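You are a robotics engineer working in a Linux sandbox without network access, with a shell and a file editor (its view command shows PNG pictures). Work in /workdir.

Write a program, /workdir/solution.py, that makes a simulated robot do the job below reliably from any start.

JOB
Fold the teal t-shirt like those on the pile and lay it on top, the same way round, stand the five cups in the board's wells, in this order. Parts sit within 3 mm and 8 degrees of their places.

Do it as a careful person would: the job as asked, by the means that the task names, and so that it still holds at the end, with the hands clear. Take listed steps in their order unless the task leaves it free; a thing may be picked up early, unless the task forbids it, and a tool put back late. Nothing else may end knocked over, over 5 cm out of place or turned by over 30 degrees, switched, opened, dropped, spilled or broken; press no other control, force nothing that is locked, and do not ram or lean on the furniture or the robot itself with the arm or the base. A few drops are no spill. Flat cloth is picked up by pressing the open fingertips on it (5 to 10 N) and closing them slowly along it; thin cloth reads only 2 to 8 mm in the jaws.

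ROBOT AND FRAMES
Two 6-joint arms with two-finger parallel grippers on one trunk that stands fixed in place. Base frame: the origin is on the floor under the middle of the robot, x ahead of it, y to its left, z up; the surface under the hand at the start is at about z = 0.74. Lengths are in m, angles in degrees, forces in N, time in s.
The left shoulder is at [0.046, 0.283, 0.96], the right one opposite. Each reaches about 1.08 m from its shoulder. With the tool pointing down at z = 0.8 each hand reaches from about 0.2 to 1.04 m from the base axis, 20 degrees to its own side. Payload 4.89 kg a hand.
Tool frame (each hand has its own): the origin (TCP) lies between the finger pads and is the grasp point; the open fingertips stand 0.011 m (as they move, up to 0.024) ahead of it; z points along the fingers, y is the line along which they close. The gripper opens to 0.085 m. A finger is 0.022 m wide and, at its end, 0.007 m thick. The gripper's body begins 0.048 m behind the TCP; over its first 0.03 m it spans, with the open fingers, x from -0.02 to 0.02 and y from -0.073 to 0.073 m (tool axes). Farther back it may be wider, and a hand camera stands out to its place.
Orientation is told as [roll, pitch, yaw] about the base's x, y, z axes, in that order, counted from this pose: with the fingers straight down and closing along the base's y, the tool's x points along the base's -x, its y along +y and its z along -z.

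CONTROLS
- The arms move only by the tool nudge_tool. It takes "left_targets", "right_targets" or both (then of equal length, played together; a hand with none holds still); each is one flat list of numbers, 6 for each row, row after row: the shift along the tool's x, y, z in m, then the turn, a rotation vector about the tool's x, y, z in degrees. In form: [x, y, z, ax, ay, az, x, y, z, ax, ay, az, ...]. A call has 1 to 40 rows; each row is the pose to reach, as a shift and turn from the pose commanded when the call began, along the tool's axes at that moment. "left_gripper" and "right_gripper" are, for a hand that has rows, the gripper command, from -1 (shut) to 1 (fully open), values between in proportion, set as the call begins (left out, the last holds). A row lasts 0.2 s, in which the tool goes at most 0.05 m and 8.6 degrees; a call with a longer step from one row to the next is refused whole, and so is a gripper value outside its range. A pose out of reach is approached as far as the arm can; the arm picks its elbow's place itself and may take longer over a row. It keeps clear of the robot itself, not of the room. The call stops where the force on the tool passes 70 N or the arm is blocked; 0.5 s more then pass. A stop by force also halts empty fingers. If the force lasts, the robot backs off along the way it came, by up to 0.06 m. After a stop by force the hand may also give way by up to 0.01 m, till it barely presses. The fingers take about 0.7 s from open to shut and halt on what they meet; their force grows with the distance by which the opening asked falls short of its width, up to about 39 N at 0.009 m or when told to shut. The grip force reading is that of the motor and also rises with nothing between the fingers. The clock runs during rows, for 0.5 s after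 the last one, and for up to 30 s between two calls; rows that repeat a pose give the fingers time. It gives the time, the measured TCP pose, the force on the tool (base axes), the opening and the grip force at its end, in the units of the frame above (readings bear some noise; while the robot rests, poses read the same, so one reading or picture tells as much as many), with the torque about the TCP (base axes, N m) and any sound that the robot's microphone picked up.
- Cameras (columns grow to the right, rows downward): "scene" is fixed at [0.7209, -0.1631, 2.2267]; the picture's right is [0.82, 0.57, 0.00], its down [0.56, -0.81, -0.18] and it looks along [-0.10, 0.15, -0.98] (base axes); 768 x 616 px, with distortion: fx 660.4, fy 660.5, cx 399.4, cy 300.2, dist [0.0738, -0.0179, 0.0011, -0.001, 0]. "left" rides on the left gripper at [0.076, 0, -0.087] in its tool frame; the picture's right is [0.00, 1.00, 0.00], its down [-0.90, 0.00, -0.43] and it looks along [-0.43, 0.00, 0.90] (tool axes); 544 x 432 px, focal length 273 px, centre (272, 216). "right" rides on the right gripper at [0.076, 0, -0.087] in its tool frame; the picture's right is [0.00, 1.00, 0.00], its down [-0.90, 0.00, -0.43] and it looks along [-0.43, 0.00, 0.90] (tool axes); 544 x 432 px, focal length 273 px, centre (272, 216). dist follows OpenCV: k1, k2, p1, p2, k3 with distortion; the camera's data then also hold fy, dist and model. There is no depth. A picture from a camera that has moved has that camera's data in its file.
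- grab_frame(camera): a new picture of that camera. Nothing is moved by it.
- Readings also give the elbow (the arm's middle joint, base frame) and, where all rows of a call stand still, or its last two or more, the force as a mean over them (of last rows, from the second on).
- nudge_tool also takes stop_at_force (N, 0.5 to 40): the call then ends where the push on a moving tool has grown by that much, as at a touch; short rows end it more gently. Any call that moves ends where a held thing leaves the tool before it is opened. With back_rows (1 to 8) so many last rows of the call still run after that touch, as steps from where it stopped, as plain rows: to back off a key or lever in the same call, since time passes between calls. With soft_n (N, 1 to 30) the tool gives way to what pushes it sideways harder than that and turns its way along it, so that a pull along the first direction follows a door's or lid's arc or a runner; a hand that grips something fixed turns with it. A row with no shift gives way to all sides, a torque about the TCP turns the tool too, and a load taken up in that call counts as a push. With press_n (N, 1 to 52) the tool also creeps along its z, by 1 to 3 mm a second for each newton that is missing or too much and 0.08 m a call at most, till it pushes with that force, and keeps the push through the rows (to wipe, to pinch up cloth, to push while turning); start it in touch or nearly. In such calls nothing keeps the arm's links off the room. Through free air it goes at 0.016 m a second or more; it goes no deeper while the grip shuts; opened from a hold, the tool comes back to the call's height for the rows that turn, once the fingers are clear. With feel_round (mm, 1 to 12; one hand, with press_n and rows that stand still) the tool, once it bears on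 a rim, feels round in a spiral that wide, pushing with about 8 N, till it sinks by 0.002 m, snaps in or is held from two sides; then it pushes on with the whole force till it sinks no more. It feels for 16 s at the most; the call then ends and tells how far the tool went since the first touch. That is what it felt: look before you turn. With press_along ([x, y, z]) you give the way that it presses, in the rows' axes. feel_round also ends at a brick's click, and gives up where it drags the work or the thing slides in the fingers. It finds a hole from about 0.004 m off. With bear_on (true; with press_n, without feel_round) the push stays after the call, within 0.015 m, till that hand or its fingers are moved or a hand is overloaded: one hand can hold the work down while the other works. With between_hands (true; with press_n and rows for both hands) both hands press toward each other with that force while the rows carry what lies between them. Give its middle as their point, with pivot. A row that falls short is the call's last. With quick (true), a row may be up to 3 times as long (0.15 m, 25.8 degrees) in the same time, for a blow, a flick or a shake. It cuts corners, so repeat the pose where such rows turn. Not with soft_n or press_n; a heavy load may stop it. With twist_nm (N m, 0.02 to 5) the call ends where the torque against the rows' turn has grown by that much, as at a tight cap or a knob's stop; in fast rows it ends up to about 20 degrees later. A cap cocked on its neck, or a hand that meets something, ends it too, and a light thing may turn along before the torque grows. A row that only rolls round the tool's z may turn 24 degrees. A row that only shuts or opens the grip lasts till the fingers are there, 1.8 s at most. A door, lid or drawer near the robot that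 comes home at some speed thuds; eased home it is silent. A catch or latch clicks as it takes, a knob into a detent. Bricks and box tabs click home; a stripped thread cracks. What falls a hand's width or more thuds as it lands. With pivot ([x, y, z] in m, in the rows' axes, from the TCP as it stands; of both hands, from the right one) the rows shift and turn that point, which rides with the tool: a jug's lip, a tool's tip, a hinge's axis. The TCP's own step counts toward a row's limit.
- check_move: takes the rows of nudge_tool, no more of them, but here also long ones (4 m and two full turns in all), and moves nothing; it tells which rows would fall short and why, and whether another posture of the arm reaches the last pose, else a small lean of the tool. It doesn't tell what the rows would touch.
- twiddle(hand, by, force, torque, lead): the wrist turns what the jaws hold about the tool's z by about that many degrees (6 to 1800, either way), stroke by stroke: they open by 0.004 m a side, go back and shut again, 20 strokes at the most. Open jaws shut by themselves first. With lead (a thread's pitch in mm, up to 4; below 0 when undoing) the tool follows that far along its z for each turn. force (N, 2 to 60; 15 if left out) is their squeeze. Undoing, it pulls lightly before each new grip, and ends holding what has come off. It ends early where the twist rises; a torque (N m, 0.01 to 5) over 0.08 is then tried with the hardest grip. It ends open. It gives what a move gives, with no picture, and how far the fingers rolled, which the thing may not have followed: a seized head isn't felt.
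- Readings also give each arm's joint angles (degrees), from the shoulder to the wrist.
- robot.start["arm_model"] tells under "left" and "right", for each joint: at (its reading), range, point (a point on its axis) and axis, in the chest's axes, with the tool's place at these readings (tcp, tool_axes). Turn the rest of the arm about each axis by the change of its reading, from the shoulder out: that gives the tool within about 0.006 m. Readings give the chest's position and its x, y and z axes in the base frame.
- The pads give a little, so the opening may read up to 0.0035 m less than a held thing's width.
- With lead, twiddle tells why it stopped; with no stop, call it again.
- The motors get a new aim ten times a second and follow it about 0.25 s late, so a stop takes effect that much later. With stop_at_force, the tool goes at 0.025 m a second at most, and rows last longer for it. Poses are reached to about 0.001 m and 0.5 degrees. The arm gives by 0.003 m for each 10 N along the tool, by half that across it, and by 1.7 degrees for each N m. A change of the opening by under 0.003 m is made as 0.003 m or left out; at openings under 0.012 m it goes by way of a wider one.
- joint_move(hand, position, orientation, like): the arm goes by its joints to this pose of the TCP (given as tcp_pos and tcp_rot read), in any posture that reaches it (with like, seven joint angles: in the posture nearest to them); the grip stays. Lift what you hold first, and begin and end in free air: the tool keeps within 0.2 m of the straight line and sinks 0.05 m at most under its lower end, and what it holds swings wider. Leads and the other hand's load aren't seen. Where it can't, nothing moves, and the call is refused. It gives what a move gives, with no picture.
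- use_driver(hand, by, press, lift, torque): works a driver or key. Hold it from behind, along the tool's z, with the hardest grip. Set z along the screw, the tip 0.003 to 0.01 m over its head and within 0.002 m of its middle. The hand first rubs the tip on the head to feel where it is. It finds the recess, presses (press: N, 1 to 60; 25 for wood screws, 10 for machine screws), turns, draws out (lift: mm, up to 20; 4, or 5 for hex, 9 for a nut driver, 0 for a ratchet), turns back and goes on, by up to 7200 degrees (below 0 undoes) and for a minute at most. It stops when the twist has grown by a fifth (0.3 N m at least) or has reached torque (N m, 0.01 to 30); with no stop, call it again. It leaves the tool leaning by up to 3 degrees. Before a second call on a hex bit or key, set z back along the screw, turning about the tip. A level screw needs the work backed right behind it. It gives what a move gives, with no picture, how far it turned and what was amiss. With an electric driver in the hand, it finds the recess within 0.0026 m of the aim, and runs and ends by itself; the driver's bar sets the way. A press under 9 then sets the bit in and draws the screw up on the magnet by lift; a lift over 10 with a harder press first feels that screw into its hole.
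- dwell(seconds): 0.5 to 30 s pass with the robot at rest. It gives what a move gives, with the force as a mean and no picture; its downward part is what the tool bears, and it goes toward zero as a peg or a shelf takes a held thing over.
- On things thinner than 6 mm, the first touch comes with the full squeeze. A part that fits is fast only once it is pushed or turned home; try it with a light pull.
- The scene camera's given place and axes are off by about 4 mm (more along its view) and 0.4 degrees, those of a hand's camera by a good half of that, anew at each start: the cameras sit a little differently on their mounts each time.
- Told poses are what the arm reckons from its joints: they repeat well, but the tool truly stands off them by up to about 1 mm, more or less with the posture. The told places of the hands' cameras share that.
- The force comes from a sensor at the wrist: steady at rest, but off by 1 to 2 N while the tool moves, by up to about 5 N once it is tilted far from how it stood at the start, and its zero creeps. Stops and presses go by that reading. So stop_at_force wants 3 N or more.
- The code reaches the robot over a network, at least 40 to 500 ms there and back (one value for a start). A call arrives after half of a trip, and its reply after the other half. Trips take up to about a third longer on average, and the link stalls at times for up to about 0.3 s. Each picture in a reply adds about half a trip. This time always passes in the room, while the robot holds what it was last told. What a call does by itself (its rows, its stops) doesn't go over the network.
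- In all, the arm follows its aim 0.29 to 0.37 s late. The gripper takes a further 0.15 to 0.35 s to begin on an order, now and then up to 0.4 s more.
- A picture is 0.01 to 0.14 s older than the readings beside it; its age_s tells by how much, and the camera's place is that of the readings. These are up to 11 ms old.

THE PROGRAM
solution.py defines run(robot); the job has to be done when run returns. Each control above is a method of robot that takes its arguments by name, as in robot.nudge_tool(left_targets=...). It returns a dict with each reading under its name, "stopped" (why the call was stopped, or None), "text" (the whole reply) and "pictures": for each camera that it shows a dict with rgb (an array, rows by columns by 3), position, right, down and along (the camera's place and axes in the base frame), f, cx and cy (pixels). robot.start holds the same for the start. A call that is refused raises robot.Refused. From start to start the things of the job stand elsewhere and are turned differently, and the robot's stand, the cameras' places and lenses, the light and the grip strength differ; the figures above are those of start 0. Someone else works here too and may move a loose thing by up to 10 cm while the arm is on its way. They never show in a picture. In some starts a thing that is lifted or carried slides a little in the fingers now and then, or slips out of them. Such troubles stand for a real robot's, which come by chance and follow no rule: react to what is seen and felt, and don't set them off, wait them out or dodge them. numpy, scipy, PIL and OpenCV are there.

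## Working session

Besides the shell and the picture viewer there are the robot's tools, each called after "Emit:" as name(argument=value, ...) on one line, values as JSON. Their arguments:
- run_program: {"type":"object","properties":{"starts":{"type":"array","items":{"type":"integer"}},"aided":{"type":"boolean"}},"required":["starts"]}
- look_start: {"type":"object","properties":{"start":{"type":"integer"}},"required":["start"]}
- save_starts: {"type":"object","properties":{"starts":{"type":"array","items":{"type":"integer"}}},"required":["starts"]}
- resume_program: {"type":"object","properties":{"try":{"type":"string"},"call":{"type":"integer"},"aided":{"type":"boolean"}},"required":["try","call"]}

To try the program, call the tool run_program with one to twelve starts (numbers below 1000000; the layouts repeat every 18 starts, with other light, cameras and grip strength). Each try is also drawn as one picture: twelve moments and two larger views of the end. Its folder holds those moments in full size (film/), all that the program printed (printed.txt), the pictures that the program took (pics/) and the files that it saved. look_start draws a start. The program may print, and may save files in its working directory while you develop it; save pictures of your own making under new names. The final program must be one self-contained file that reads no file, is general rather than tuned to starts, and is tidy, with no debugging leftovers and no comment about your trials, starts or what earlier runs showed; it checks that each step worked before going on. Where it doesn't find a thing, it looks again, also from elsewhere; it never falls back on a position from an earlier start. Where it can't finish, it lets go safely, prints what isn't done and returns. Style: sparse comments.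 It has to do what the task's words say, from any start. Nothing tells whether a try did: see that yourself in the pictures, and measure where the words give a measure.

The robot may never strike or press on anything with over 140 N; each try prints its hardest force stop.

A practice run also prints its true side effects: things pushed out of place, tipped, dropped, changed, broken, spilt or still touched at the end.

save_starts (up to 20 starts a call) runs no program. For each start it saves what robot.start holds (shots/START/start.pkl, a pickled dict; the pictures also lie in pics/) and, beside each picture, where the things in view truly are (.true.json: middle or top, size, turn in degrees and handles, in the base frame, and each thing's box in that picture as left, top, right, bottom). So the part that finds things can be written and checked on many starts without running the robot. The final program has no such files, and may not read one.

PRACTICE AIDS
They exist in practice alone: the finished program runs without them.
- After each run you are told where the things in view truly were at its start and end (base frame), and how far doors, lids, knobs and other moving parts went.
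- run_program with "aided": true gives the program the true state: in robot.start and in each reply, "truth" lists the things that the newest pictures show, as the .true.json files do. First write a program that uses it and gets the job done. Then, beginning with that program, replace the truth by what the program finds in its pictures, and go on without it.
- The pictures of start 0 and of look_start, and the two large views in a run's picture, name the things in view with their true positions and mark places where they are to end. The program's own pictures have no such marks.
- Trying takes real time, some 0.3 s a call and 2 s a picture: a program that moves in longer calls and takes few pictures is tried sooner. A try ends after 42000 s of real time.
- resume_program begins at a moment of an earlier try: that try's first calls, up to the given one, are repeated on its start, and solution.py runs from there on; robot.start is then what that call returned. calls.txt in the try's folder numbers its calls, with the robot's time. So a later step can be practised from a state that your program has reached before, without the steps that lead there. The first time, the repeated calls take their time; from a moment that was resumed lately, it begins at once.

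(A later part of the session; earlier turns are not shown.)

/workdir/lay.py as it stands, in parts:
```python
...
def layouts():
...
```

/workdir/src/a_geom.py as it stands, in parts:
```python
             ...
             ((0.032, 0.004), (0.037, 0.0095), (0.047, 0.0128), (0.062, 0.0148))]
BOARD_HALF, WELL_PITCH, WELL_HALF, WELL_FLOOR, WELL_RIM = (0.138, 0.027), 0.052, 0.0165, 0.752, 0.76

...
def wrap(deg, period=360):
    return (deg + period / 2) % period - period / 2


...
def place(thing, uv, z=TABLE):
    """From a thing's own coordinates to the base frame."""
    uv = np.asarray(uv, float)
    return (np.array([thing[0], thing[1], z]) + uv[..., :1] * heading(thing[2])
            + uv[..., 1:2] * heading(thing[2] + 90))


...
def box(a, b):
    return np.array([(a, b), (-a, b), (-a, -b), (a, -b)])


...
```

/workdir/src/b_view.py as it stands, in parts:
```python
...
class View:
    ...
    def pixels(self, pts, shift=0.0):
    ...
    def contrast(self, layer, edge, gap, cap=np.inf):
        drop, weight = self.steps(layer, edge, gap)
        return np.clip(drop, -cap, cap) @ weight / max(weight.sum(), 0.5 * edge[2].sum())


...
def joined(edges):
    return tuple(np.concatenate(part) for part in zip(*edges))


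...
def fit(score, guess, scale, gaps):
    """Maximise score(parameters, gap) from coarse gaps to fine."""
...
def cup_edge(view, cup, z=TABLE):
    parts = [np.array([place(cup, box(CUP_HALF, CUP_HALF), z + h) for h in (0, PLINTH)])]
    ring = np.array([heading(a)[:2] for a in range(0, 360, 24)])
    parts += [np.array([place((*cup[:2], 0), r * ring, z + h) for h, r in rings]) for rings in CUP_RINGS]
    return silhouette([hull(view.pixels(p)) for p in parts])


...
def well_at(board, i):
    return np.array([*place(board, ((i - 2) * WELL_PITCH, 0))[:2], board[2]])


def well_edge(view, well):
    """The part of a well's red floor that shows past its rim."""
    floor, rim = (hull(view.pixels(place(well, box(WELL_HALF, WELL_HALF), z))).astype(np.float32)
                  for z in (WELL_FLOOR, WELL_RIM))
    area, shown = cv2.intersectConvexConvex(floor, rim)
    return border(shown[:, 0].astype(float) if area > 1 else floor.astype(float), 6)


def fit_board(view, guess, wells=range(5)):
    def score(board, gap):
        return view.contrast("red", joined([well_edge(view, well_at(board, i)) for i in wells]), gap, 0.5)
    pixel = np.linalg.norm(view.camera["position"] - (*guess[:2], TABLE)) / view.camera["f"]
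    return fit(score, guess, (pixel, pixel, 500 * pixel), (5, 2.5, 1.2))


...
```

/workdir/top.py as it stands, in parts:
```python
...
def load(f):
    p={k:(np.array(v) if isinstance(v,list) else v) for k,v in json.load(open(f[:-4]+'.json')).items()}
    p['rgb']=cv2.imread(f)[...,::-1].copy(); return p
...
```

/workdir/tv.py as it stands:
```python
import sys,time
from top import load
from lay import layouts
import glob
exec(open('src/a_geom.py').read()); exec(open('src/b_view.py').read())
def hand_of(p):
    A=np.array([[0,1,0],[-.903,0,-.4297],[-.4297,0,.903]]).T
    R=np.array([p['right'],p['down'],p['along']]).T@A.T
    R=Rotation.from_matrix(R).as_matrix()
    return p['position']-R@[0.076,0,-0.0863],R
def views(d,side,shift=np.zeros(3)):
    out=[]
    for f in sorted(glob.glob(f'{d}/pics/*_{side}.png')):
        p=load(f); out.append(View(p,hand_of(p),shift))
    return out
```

View /workdir/v/a.jpg

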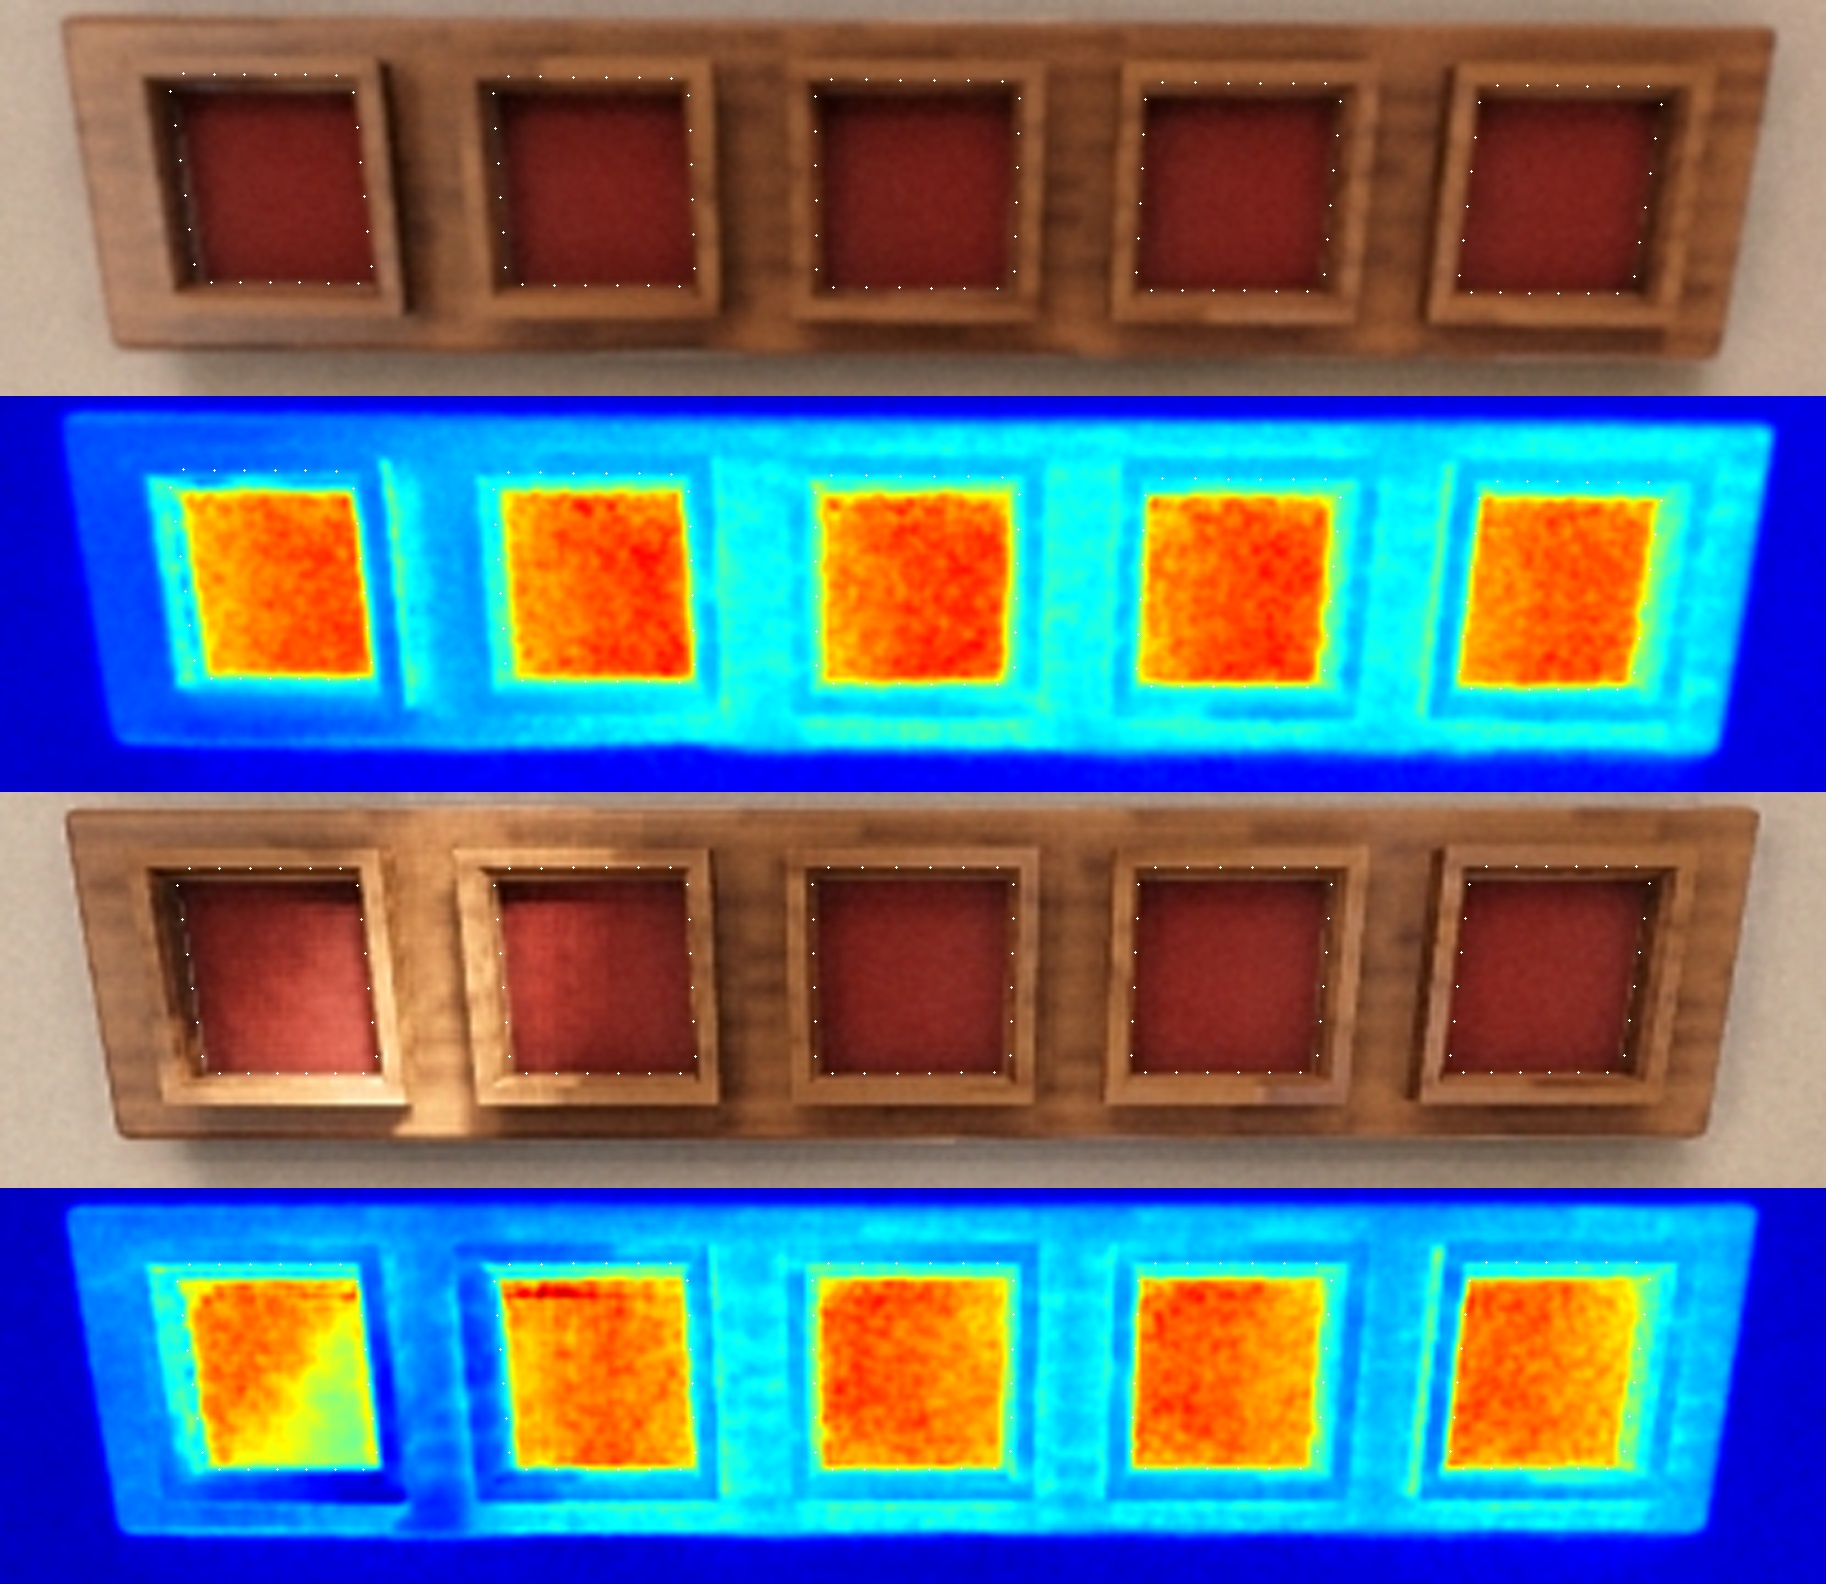

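```bash
cd /workdir; python3 - <<'E'
s=open('src/a_geom.py').read()
s=s.replace("BOARD_HALF, WELL_PITCH, WELL_HALF, WELL_FLOOR, WELL_RIM = (0.138, 0.027), 0.052, 0.0165, 0.752, 0.76","BOARD_HALF, WELL_PITCH, WELL_HALF, FELT_HALF, WELL_FLOOR, WELL_RIM = (0.138, 0.027), 0.052, 0.016, 0.015, 0.752, 0.76")
open('src/a_geom.py','w').write(s)
s=open('src/b_view.py').read()
s=s.replace("""place(well, box(WELL_HALF, WELL_HALF), z))).astype(np.float32)
                  for z in (WELL_FLOOR, WELL_RIM))""","""place(well, box(half, half), z))).astype(np.float32)
                  for half, z in ((FELT_HALF, WELL_FLOOR), (WELL_HALF, WELL_RIM)))""")
open('src/b_view.py','w').write(s)
E
cat > t6.py <<'E'
exec(open('tv.py').read())
import pickle
S=pickle.load(open('v/shifts.pkl','rb')); L=layouts()
data=[]
for k,l in L.items():
    V=views(l['dir'],'left',S[k,'left']); data.append([V[3],np.array([*l['board'][:2],l['board_az']])])
    R=views(l['dir'],'right',S[k,'right'])
def setp(x):
    global WELL_PITCH,WELL_HALF,WELL_FLOOR,FELT_HALF
    WELL_PITCH,WELL_HALF,FELT_HALF,WELL_FLOOR=x
x=np.array([.0515,.0162,.015,.753])
for it in range(3):
    setp(x)
    for d in data: d[1],sc=fit_board(d[0],d[1])
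    def score(x,gap):
        setp(x); return np.mean([v.contrast("red", joined([well_edge(v, well_at(b, i)) for i in range(5)]), gap, 0.8) for v,b in data])*10
    x,sc=fit(score,x,[.0003,.0005,.0005,.001],(1.2,1.2)); print(np.round(x*1000,2),sc)
setp(x)
E=np.array([[*(v.hand[1].T@[*(b[:2]-l['board'][:2]),0])[:2]*1000,wrap(b[2]-l['board_az'],180)] for (v,b),l in zip(data,L.values())]); print(E.mean(0),E.std(0))
# cups
data=[]
for k,l in L.items():
    R=views(l['dir'],'right',S[k,'right'])
    for v in R[3:]:
        for c,y in l['cups']:
            px=v.pixels(c)
            if 60<px[0]<480 and 40<px[1]<225 and len(data)<60 and k%2==0: data.append([v,np.array([*c[:2],y]),np.array([*c[:2],y])])
print(len(data))
def setp(x):
    global PLINTH,CUP_RINGS,CUP_HALF
    PLINTH,CUP_HALF=x[:2]
    CUP_RINGS=[((PLINTH,0.0105),(PLINTH+.006,0.003)),((PLINTH,0.002),(0.033,0.002)),((x[2],0.004),(x[2]+.005,x[3]),(0.047,x[4]),(0.062,x[5]))]
x=np.array([.016,.015,.032,.0095,.0128,.0148])
for it in range(2):
    setp(x)
    for d in data: d[1],sc=fit(lambda c,g:d[0].contrast('dark',cup_edge(d[0],c),g,1.5),d[1],(.0007,.0007,2),(2,1))
    def score(x,gap):
        setp(x); return np.mean([v.contrast('dark',cup_edge(v,c),gap,1.5) for v,c,_ in data])*10
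    x,sc=fit(score,x,[.001,.0005,.001,.001,.001,.0005],(1.,)); print(np.round(x*1000,2),sc)
E=np.array([[*(v.hand[1].T@[*(c[:2]-t[:2]),0])[:2]*1000,wrap(c[2]-t[2],90)] for v,c,t in data]); print(E.mean(0),E.std(0))
E
python3 t6.py
```

```text
[ 51.33  15.49  14.96 754.97] 3.672085415845493
[ 51.31  15.48  14.97 755.05] 3.6815158261033525
[ 51.3   15.46  14.97 755.12] 3.681767573542054
[ 0.34018132 -0.32100478  0.06316571] [0.48580112 0.62970389 0.39935524]
56
[16.79 14.52 33.81 10.08 13.35 13.36] 7.624371860650077
[17.44 14.26 34.51  9.92 13.31 13.16] 8.4550923167972
[-0.21424261 -0.30835813  0.34974892] [0.9879328  0.88162745 1.40960111]
```

```bash
cd /workdir && ls && ls src dev runs
```

```text
__pycache__
dev
lay.py
mk.sh
mont.py
pics
runs
shots
solution.py
src
start0
t1.py
t2.py
t3.py
t4.py
t5.py
t6.py
top.py
tv.py
v
dev:
base.py
cam.py
e1.py
e10.py
e2.py
e3.py
e4.py
e5.py
e6.py
e7.py
e8.py
e9.py
g1.py
kin.py
s1.py
x.py
x2.py

runs:
002_start10
003_start1
004_start1
004_start17
004_start5
005_start1
005_start5
006_start5
007_start5
008_start5
009_start5
010_start5
011_start5
012_start14
012_start7
012_start9
013_start18
013_start19
013_start20
013_start21
013_start22
013_start23
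013_start24
013_start25
013_start26
014_start27
014_start28
014_start29
014_start30
014_start31
014_start32
014_start33
014_start34
014_start35
015_start5
016_start4

src:
a_geom.py
b_view.py
```

```bash
cd /workdir && cat src/a_geom.py src/b_view.py
```

```text
"""Folds the t-shirt, lays it on the pile, then stands the five cups in the board's wells."""
import itertools

import cv2
import numpy as np
from scipy.ndimage import map_coordinates
from scipy.optimize import minimize
from scipy.spatial.transform import Rotation

TABLE = 0.74
UP = np.array([0.0, 0.0, 1.0])
DOWN = np.diag([-1.0, 1.0, -1.0])
SIDES = {"left": 1, "right": -1}


def mirrored(half):
    return np.array(half + [(u, -v) for u, v in half[::-1] if v], float)


# Flat things are (x, y, heading); their own coordinates are u along the heading and v to its left.
SHIRT = mirrored([(0, 0), (-0.004, 0.03), (-0.018, 0.053), (0.023, 0.142), (0.092, 0.26), (0.184, 0.203),
                  (0.166, 0.1665), (0.434, 0.1665)])
FOLDED = mirrored([(0.093, 0), (0.096, 0.028), (0.106, 0.048), (0.085, 0.09), (-0.106, 0.083), (-0.113, 0.05)])
PILE_HALF, PILE_TOP = (0.115, 0.095), 0.782
CUP_HALF, PLINTH, CUP_TALL = 0.015, 0.016, 0.062
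CUP_RINGS = [((0.016, 0.0105), (0.022, 0.003)), ((0.016, 0.002), (0.033, 0.002)),
             ((0.032, 0.004), (0.037, 0.0095), (0.047, 0.0128), (0.062, 0.0148))]
BOARD_HALF, WELL_PITCH, WELL_HALF, FELT_HALF, WELL_FLOOR, WELL_RIM = (0.138, 0.027), 0.052, 0.016, 0.015, 0.752, 0.76


class Trouble(Exception):
    pass


def spin(x=0.0, y=0.0, z=0.0):
    return Rotation.from_rotvec([x, y, z], degrees=True).as_matrix()


def turn_of(R):
    return Rotation.from_matrix(R).as_rotvec(degrees=True)


def unit(v):
    return np.asarray(v, float) / np.linalg.norm(v)


def heading(deg):
    return np.array([np.cos(np.radians(deg)), np.sin(np.radians(deg)), 0.0])


def bearing(v):
    return np.degrees(np.arctan2(v[1], v[0]))


def wrap(deg, period=360):
    return (deg + period / 2) % period - period / 2


def apart(a, b):
    return float(np.hypot(a[0] - b[0], a[1] - b[1]))


def place(thing, uv, z=TABLE):
    """From a thing's own coordinates to the base frame."""
    uv = np.asarray(uv, float)
    return (np.array([thing[0], thing[1], z]) + uv[..., :1] * heading(thing[2])
            + uv[..., 1:2] * heading(thing[2] + 90))


def local(thing, pts):
    d = np.asarray(pts, float)[..., :2] - np.asarray(thing[:2])
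    return np.stack([d @ heading(thing[2])[:2], d @ heading(thing[2] + 90)[:2]], -1)


def box(a, b):
    return np.array([(a, b), (-a, b), (-a, -b), (a, -b)])


def outside(thing, half, pts):
    """How far points lie outside a thing's rectangle."""
    return np.linalg.norm(np.maximum(np.abs(local(thing, pts)) - half, 0), axis=-1)


# Seeing

class View:
    """A hand camera's picture as colour layers that can be sampled at places in the room."""

    def __init__(self, picture, hand, shift, open_hand=True):
        self.hand = hand
        self.camera = dict(picture, position=np.asarray(picture["position"]) + hand[1] @ shift)
        r, g, b = np.log(cv2.GaussianBlur(picture["rgb"].astype(np.float32), (0, 0), 0.7) + 8).transpose(2, 0, 1)
        rows, cols = np.indices(r.shape)
        x, y = np.abs(cols - picture["cx"]) / picture["f"], (rows - picture["cy"]) / picture["f"]
        free = (y < 0.11) | (x < 0.3) & (y < 0.6) | (y < 0.42) & (x > 0.45 + 0.8 * y) if open_hand else y < 0
        hide = np.where(free, 0, np.nan)
        self.layers = {"teal": np.clip(((g + b) / 2 - r) / 0.4, 0, 1) + hide, "red": r - g + hide,
                       "dark": -b + hide, "pad": -g}

    def pixels(self, pts, shift=0.0):
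        cam = self.camera
        d = np.asarray(pts, float) - cam["position"] - shift
        z = np.maximum(d @ cam["along"], 1e-3)
        x, y = d @ cam["right"] / z, d @ cam["down"] / z
        if cam.get("dist") is not None:
            k1, k2, p1, p2, k3 = cam["dist"]
            r2 = np.minimum(x * x + y * y, 2.0)
            k = 1 + r2 * (k1 + r2 * (k2 + r2 * k3))
            x, y = x * k + 2 * p1 * x * y + p2 * (r2 + 2 * x * x), y * k + p1 * (r2 + 2 * y * y) + 2 * p2 * x * y
        return np.stack([cam["f"] * x + cam["cx"], cam.get("fy", cam["f"]) * y + cam["cy"]], -1) - 0.5

    def sample(self, layer, px):
        return map_coordinates(self.layers[layer], [px[..., 1], px[..., 0]], order=1, cval=np.nan)

    def at(self, layer, pts):
        return self.sample(layer, self.pixels(pts))

    def steps(self, layer, edge, gap):
        """The layer's drop from inside to outside along an edge, and each sample's weight."""
        px, normal, weight = edge
        drop = self.sample(layer, px - gap * normal) - self.sample(layer, px + gap * normal)
        return np.nan_to_num(drop), weight * np.isfinite(drop)

    def contrast(self, layer, edge, gap, cap=np.inf):
        drop, weight = self.steps(layer, edge, gap)
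        return np.clip(drop, -cap, cap) @ weight / max(weight.sum(), 0.5 * edge[2].sum())


def hull(px):
    return cv2.convexHull(px.reshape(-1, 2).astype(np.float32))[:, 0].astype(float)


def border(polygon, count=8, sides=slice(None)):
    """Sample points, outward normals and weights along the sides of a polygon."""
    step = np.roll(polygon, -1, 0) - polygon
    sense = np.sign(np.sum(polygon[:, 0] * step[:, 1] - polygon[:, 1] * step[:, 0]))
    polygon, step = polygon[sides], step[sides]
    length = np.linalg.norm(step, axis=1) + 1e-9
    px = polygon[:, None] + step[:, None] * ((np.arange(count) + 0.5) / count)[:, None]
    normal = sense * step[:, ::-1] * [1, -1] / length[:, None]
    return px.reshape(-1, 2), normal.repeat(count, 0), length.repeat(count)


def joined(edges):
    return tuple(np.concatenate(part) for part in zip(*edges))


def silhouette(hulls):
    """The outer border of overlapping convex shapes."""
    sides = [border(h, 1) for h in hulls]
    edges = []
    for i, h in enumerate(hulls):
        px, normal, weight = border(h, 6 if len(h) < 9 else 2)
        for j, (mid, out, _) in enumerate(sides):
            if j != i:
                weight = weight * np.clip((px @ out.T - np.sum(mid * out, 1)).max(1) / 2, 0, 1)
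        edges.append((px, normal, weight))
    return joined(edges)


def fit(score, guess, scale, gaps):
    """Maximise score(parameters, gap) from coarse gaps to fine."""
    x, scale = np.array(guess, float), np.array(scale, float)
    for gap in gaps:
        simplex = np.vstack([np.zeros(len(x)), np.eye(len(x))]) * gap
        best = minimize(lambda d: -score(x + d * scale, gap), simplex[0], method="Nelder-Mead",
                        options=dict(initial_simplex=simplex, xatol=0.03 * gap, fatol=1e-3, maxfev=150))
        x = x + best.x * scale
    return x, -best.fun


def mount_shift(views, width):
    """The camera's offset on its mount, from where the finger pads show."""
    pad = np.array([(0.011, 0.001, -0.024), (0.011, 0.001, 0.011), (0.011, 0, 0.011), (-0.011, 0, 0.011),
                    (-0.011, 0, -0.012)]) + [0, width / 2, 0]

    def score(shift, gap):
        total = 0
        for view in views:
            tcp, R = view.hand
            edges = [border(view.pixels(tcp + pad * [1, m, 1] @ R.T, R @ shift), 10, [0, 2, 3]) for m in (1, -1)]
            total += view.contrast("pad", joined(edges), gap, 0.6)
        return total / len(views)

    grid = itertools.product(*[np.arange(-0.008, 0.009, 0.004)] * 3)
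    return fit(score, max(map(np.array, grid), key=lambda s: score(s, 6)), [0.0005] * 3, (5, 2.5, 1))


CELL = 0.005
GRID = np.stack(np.meshgrid(np.arange(0.25, 1.35, CELL), np.arange(-0.9, 0.9, CELL), [0.0], indexing="ij"), -1)[:, :, 0]


def teal_map(views, z):
    maps = np.array([v.at("teal", GRID + z * UP) for v in views])
    seen = np.isfinite(maps).sum(0)
    return np.where(seen > 0, 2 * np.nansum(maps, 0) / np.maximum(seen, 1) - 1, 0).astype(np.float32)


def painted(polygon, origin, shape):
    corners = np.round((polygon[:, 1::-1] - origin[1::-1]) / CELL).astype(np.int32)
    return cv2.fillPoly(np.zeros(shape, np.uint8), [corners], 1)


def search(evidence, outline):
    """Where an outline best matches a map of evidence."""
    half = int(np.linalg.norm(outline, axis=1).max() / CELL) + 5
    found = []
    for angle in range(-180, 180, 6):
        inner = painted(place((0, 0, angle), outline), np.full(2, -half * CELL), (2 * half + 1,) * 2)
        kernel = 2.0 * inner - cv2.dilate(inner, np.ones((7, 7), np.uint8))
        match = cv2.filter2D(evidence, -1, kernel / np.abs(kernel).sum(), borderType=cv2.BORDER_CONSTANT)
        i = np.unravel_index(match.argmax(), match.shape)
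        found.append((match[i], (*GRID[i][:2], angle)))
    return max(found)[1]


def fit_outline(views, outline, guess, z, sides=slice(None)):
    def score(pose, gap):
        edges = [(v, border(v.pixels(place(pose, outline, z)), 10, sides)) for v in views]
        parts = [v.steps("teal", e, gap) for v, e in edges]
        return sum(d @ w for d, w in parts) / max(sum(w.sum() for _, w in parts), 0.3 * sum(e[2].sum() for _, e in edges))
    return fit(score, guess, (0.002, 0.002, 0.4), (10, 5, 2.5, 1.5))


def cup_edge(view, cup, z=TABLE):
    parts = [np.array([place(cup, box(CUP_HALF, CUP_HALF), z + h) for h in (0, PLINTH)])]
    ring = np.array([heading(a)[:2] for a in range(0, 360, 24)])
    parts += [np.array([place((*cup[:2], 0), r * ring, z + h) for h, r in rings]) for rings in CUP_RINGS]
    return silhouette([hull(view.pixels(p)) for p in parts])


def fit_cup(view, spot):
    def score(cup, gap):
        return view.contrast("dark", cup_edge(view, cup), gap, 1.0)
    pixel = np.linalg.norm(view.camera["position"] - (*spot[:2], TABLE)) / view.camera["f"]
    scale = (pixel, pixel, 3500 * pixel)
    rough, _ = fit(score, (*spot[:2], 0), scale, (4,))
    rough[2] = max(range(0, 90, 10), key=lambda a: score((*rough[:2], a), 1.5))
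    return fit(score, rough, scale, (2, 1))


def find_cups(view):
    """Standing cups: dark at plinth and bowl, with light table all around."""
    dark = view.layers["dark"]
    light = np.nanpercentile(dark, 20)
    view.layers["cup"] = np.clip((dark - light - 0.7) / 0.6, 0, 1) * (1 - view.layers["teal"])

    def ring(z, radius):
        return np.nan_to_num([view.at("cup", GRID + radius * heading(a) + (TABLE + z) * UP) for a in range(0, 360, 45)])
    body = np.minimum(ring(0.008, 0.011).mean(0), ring(0.054, 0.009).mean(0))
    match = (body - np.minimum(ring(0.008, 0.027), ring(0.054, 0.022)).mean(0)).astype(np.float32)
    peaks = np.argwhere((match > 0.45) & (match == cv2.dilate(match, np.ones((5, 5), np.uint8))))
    fits = [fit_cup(view, GRID[tuple(i)]) for i in sorted(peaks, key=lambda i: -match[tuple(i)])[:12]]
    cups = []
    for cup, score in sorted(fits, key=lambda f: -f[1]):
        if score > 0.4 and all(apart(cup, c) > 0.025 for c in cups):
            cups.append(cup)
    return cups


def well_at(board, i):
    return np.array([*place(board, ((i - 2) * WELL_PITCH, 0))[:2], board[2]])


def well_edge(view, well):
    """The part of a well's red floor that shows past its rim."""
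    floor, rim = (hull(view.pixels(place(well, box(half, half), z))).astype(np.float32)
                  for half, z in ((FELT_HALF, WELL_FLOOR), (WELL_HALF, WELL_RIM)))
    area, shown = cv2.intersectConvexConvex(floor, rim)
    return border(shown[:, 0].astype(float) if area > 1 else floor.astype(float), 6)


def fit_board(view, guess, wells=range(5)):
    def score(board, gap):
        return view.contrast("red", joined([well_edge(view, well_at(board, i)) for i in wells]), gap, 0.5)
    pixel = np.linalg.norm(view.camera["position"] - (*guess[:2], TABLE)) / view.camera["f"]
    return fit(score, guess, (pixel, pixel, 500 * pixel), (5, 2.5, 1.2))


def find_board(view):
    red = np.nan_to_num(np.clip(view.at("red", GRID + WELL_RIM * UP) / 0.3 - 2.2, -1, 1), nan=-1).astype(np.float32)
    near = GRID[:61, :61] - GRID[30, 30]
    found = []
    for angle in range(-90, 90, 3):
        u, v = np.abs(local((0, 0, angle), near)).transpose(2, 0, 1)
        floors = (np.abs(wrap(u, WELL_PITCH)) < 0.013) & (u < 2.5 * WELL_PITCH) & (v < 0.013)
        around = (u < 0.145) & (v < 0.035) & ~floors
        match = cv2.filter2D(red, -1, floors / floors.sum() - around / around.sum())
        i = np.unravel_index(match.argmax(), match.shape)
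        found.append((match[i], (*GRID[i][:2], angle)))
    return fit_board(view, max(found)[1])
```

```bash
cd /workdir && cat dev/base.py dev/kin.py dev/x.py dev/x2.py
```

```text
import numpy as np
import cv2
from scipy.spatial.transform import Rotation as Rot

DOWN = np.diag([-1.0, 1.0, -1.0])
UP = np.array([0.0, 0.0, 1.0])
SIDES = ("left", "right")


def rotv(v):
    return Rot.from_rotvec(np.asarray(v, float), degrees=True).as_matrix()


def vec_of(R):
    return Rot.from_matrix(R).as_rotvec(degrees=True)


def unit(v):
    v = np.asarray(v, float)
    return v / np.linalg.norm(v)


def heading(deg):
    return np.array([np.cos(np.radians(deg)), np.sin(np.radians(deg)), 0.0])


def tool(yaw=0.0, lean=0.0):
    """Fingers down, turned by yaw, then tipped about their closing line so that they point ahead."""
    return rotv([0, 0, yaw]) @ rotv([0, -lean, 0]) @ DOWN


def blend(a, b, t):
    return a[0] + t * (b[0] - a[0]), a[1] @ rotv(t * vec_of(a[1].T @ b[1]))


class Rig:
    def __init__(self, robot):
        self.robot = robot
        self.last = robot.start
        self.aim = {s: self.pose(s) for s in SIDES}

    def pose(self, side):
        rpy = self.last[side + "_tcp_rot"]
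        return (np.array(self.last[side + "_tcp_pos"], float),
                Rot.from_euler("xyz", rpy, degrees=True).as_matrix() @ DOWN)

    def width(self, side):
        return self.last[side + "_gripper_width"]

    def force(self, side):
        return np.array(self.last[side + "_ft_force"], float)

    def send(self, rows, grip=None, **opts):
        args = dict(opts)
        for side, poses in rows.items():
            p0, R0 = self.aim[side]
            args[side + "_targets"] = [float(x) for p, R in poses for x in (*(R0.T @ (p - p0)), *vec_of(R0.T @ R))]
            if grip and side in grip:
                args[side + "_gripper"] = float(np.clip(grip[side] / 0.0425 - 1, -1, 1))
        self.last = self.robot.nudge_tool(**args)
        for side, poses in rows.items():
            p, R = self.pose(side)
            off = np.linalg.norm(p - poses[-1][0])
            self.aim[side] = (p, R) if self.last["stopped"] or "press_n" in opts or off > 0.008 else poses[-1]
        return self.last["stopped"]

    def follow(self, paths, step=0.045, turn=8.0, grip=None, hold=0, **opts):
        """Run the hands through equally long lists of poses."""
        rows = {s: [] for s in paths}
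        prev = {s: self.aim[s] for s in paths}
        for k in range(len(next(iter(paths.values())))):
            n = 1
            for s in paths:
                a, b = prev[s], paths[s][k]
                n = max(n, np.linalg.norm(b[0] - a[0]) / step, np.linalg.norm(vec_of(a[1].T @ b[1])) / turn)
            n = int(np.ceil(n))
            for s in paths:
                rows[s] += [blend(prev[s], paths[s][k], (i + 1) / n) for i in range(n)]
                prev[s] = paths[s][k]
        for s in paths:
            rows[s] += [prev[s]] * hold
        for i in range(0, len(next(iter(rows.values()))), 40):
            stopped = self.send({s: r[i:i + 40] for s, r in rows.items()}, grip if i == 0 else None, **opts)
            if stopped:
                return stopped
        return None

    def go(self, side, p, R=None, grip=None, **opts):
        R = self.aim[side][1] if R is None else R
        return self.follow({side: [(np.array(p, float), R)]}, grip=None if grip is None else {side: grip}, **opts)

    def look(self, camera):
        return self.robot.grab_frame(camera=camera)["pictures"][camera]


BASE = {"left": np.array([0.06, 0.42, 0.96]), "right": np.array([0.06, -0.42, 0.96])}
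UPPER, FORE, OFFSET, WRIST, HAND = 0.425, 0.392, 0.134, 0.1, 0.242


def posture(side, p, R):
    """Wrist places, stretch and last joint angle of the elbow-up arm that holds this pose."""
    m = 1 if side == "left" else -1
    centre = p - HAND * R[:, 2]
    rel = centre - BASE[side]
    az = np.arctan2(rel[1], rel[0]) + m * np.arcsin(min(1, OFFSET / np.hypot(*rel[:2])))
    out = np.array([np.cos(az), np.sin(az), 0])
    n = np.cross(UP, out)
    axis = unit(np.cross(R[:, 2], n))
    wrist2 = centre - WRIST * axis
    wrist1 = wrist2 + m * (OFFSET - 0.007) * n
    r, h = (wrist1 - BASE[side]) @ out, wrist1[2] - BASE[side][2]
    span = np.hypot(r, h)
    rise = np.arctan2(h, r) + np.arccos(np.clip((span ** 2 + UPPER ** 2 - FORE ** 2) / (2 * span * UPPER), -1, 1))
    elbow = BASE[side] + UPPER * (np.cos(rise) * out + np.sin(rise) * UP)
    roll = np.degrees(np.arctan2(axis @ R[:, 1], -axis @ R[:, 0]))
    return dict(span=span, roll=m * roll, centre=centre, wrist1=wrist1, wrist2=wrist2, elbow=elbow, n=m * n)
import time
T0=time.time()
def st(g,tag,*ss):
    r=g.last
    for s in ss: print(f"{tag} {s[0]}: t={r['time_s']} p={r[s+'_tcp_pos']} rot={r[s+'_tcp_rot']} F={r[s+'_ft_force']} w={r[s+'_gripper_width']} gf={r[s+'_grasp_force']} stop={(r['stopped'] or '')[:150]} wall={time.time()-T0:.0f}",flush=True)
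def shirt_truth(r):
    return [t for t in r['truth'] if t['name']=='teal t-shirt'][0]
def at_tip(tip,R):
    low=0.011*abs(R[2,0])
    return (np.array(tip,float)-0.024*R[:,2]+low*UP,R)
def check(g,paths):
    args={}
    for side,poses in paths.items():
        p0,R0=g.aim[side]
        args[side+"_targets"]=[float(x) for p,R in poses for x in (*(R0.T@(p-p0)),*vec_of(R0.T@R))]
    return g.robot.check_move(**args)['text']
PARK={'left':(np.array([0.45,0.45,1.0]),tool()),'right':(np.array([0.45,-0.45,1.0]),tool())}
def log(*a): print(*a,file=LOG,flush=True)
def pinch(g,spots,w=0.028):
    g.follow({s:[at_tip(t+[0,0,0.05],R),at_tip(t+[0,0,0.008],R)] for s,(t,R) in spots.items()},grip={s:w for s in spots})
    al=[float(x) for x in unit(sum(-R[2] for t,R in spots.values()))]
    g.follow({s:[at_tip(t+[0,0,0.000],R)] for s,(t,R) in spots.items()},press_n=7,press_along=al); st(g,'press',*spots)
    g.follow({s:[g.aim[s]] for s in spots},press_n=7,press_along=al,grip={s:0.0 for s in spots}); st(g,'shut',*spots)
def arc(a,b,h,R0,R1,n=10,zend=0.012):
    out=[]
    for k in range(1,n+1):
        t=k/n; c=(1-np.cos(np.pi*t))/2
        out.append(at_tip(a+(b-a)*c+UP*(h*np.sin(np.pi*t)+zend*t),blend((a,R0),(a,R1),t)[1]))
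    return out
def away(g):
    g.follow({s:[(g.aim[s][0]+[0,0,0.05],g.aim[s][1]),PARK[s]] for s in SIDES},step=0.14,turn=24,quick=True)
    r=g.robot.grab_frame(camera='scene'); t=shirt_truth(r); print({k:t[k] for k in ('own_corners','neck','top_z')}); return t
def pitched(az,pitch):
    return rotv([0,0,az])@rotv([0,-pitch,0])@tool(90)
def tipy(tip,R): return (np.array(tip,float)-0.024*R[:,2],R)
def final_looks(g):
    away(g)
    g.follow({'right':[(np.array([0.76,-0.29,0.97]),tool(0,0))]},step=0.1,turn=20,quick=True,grip={'right':0.085})
    g.look('right')
```

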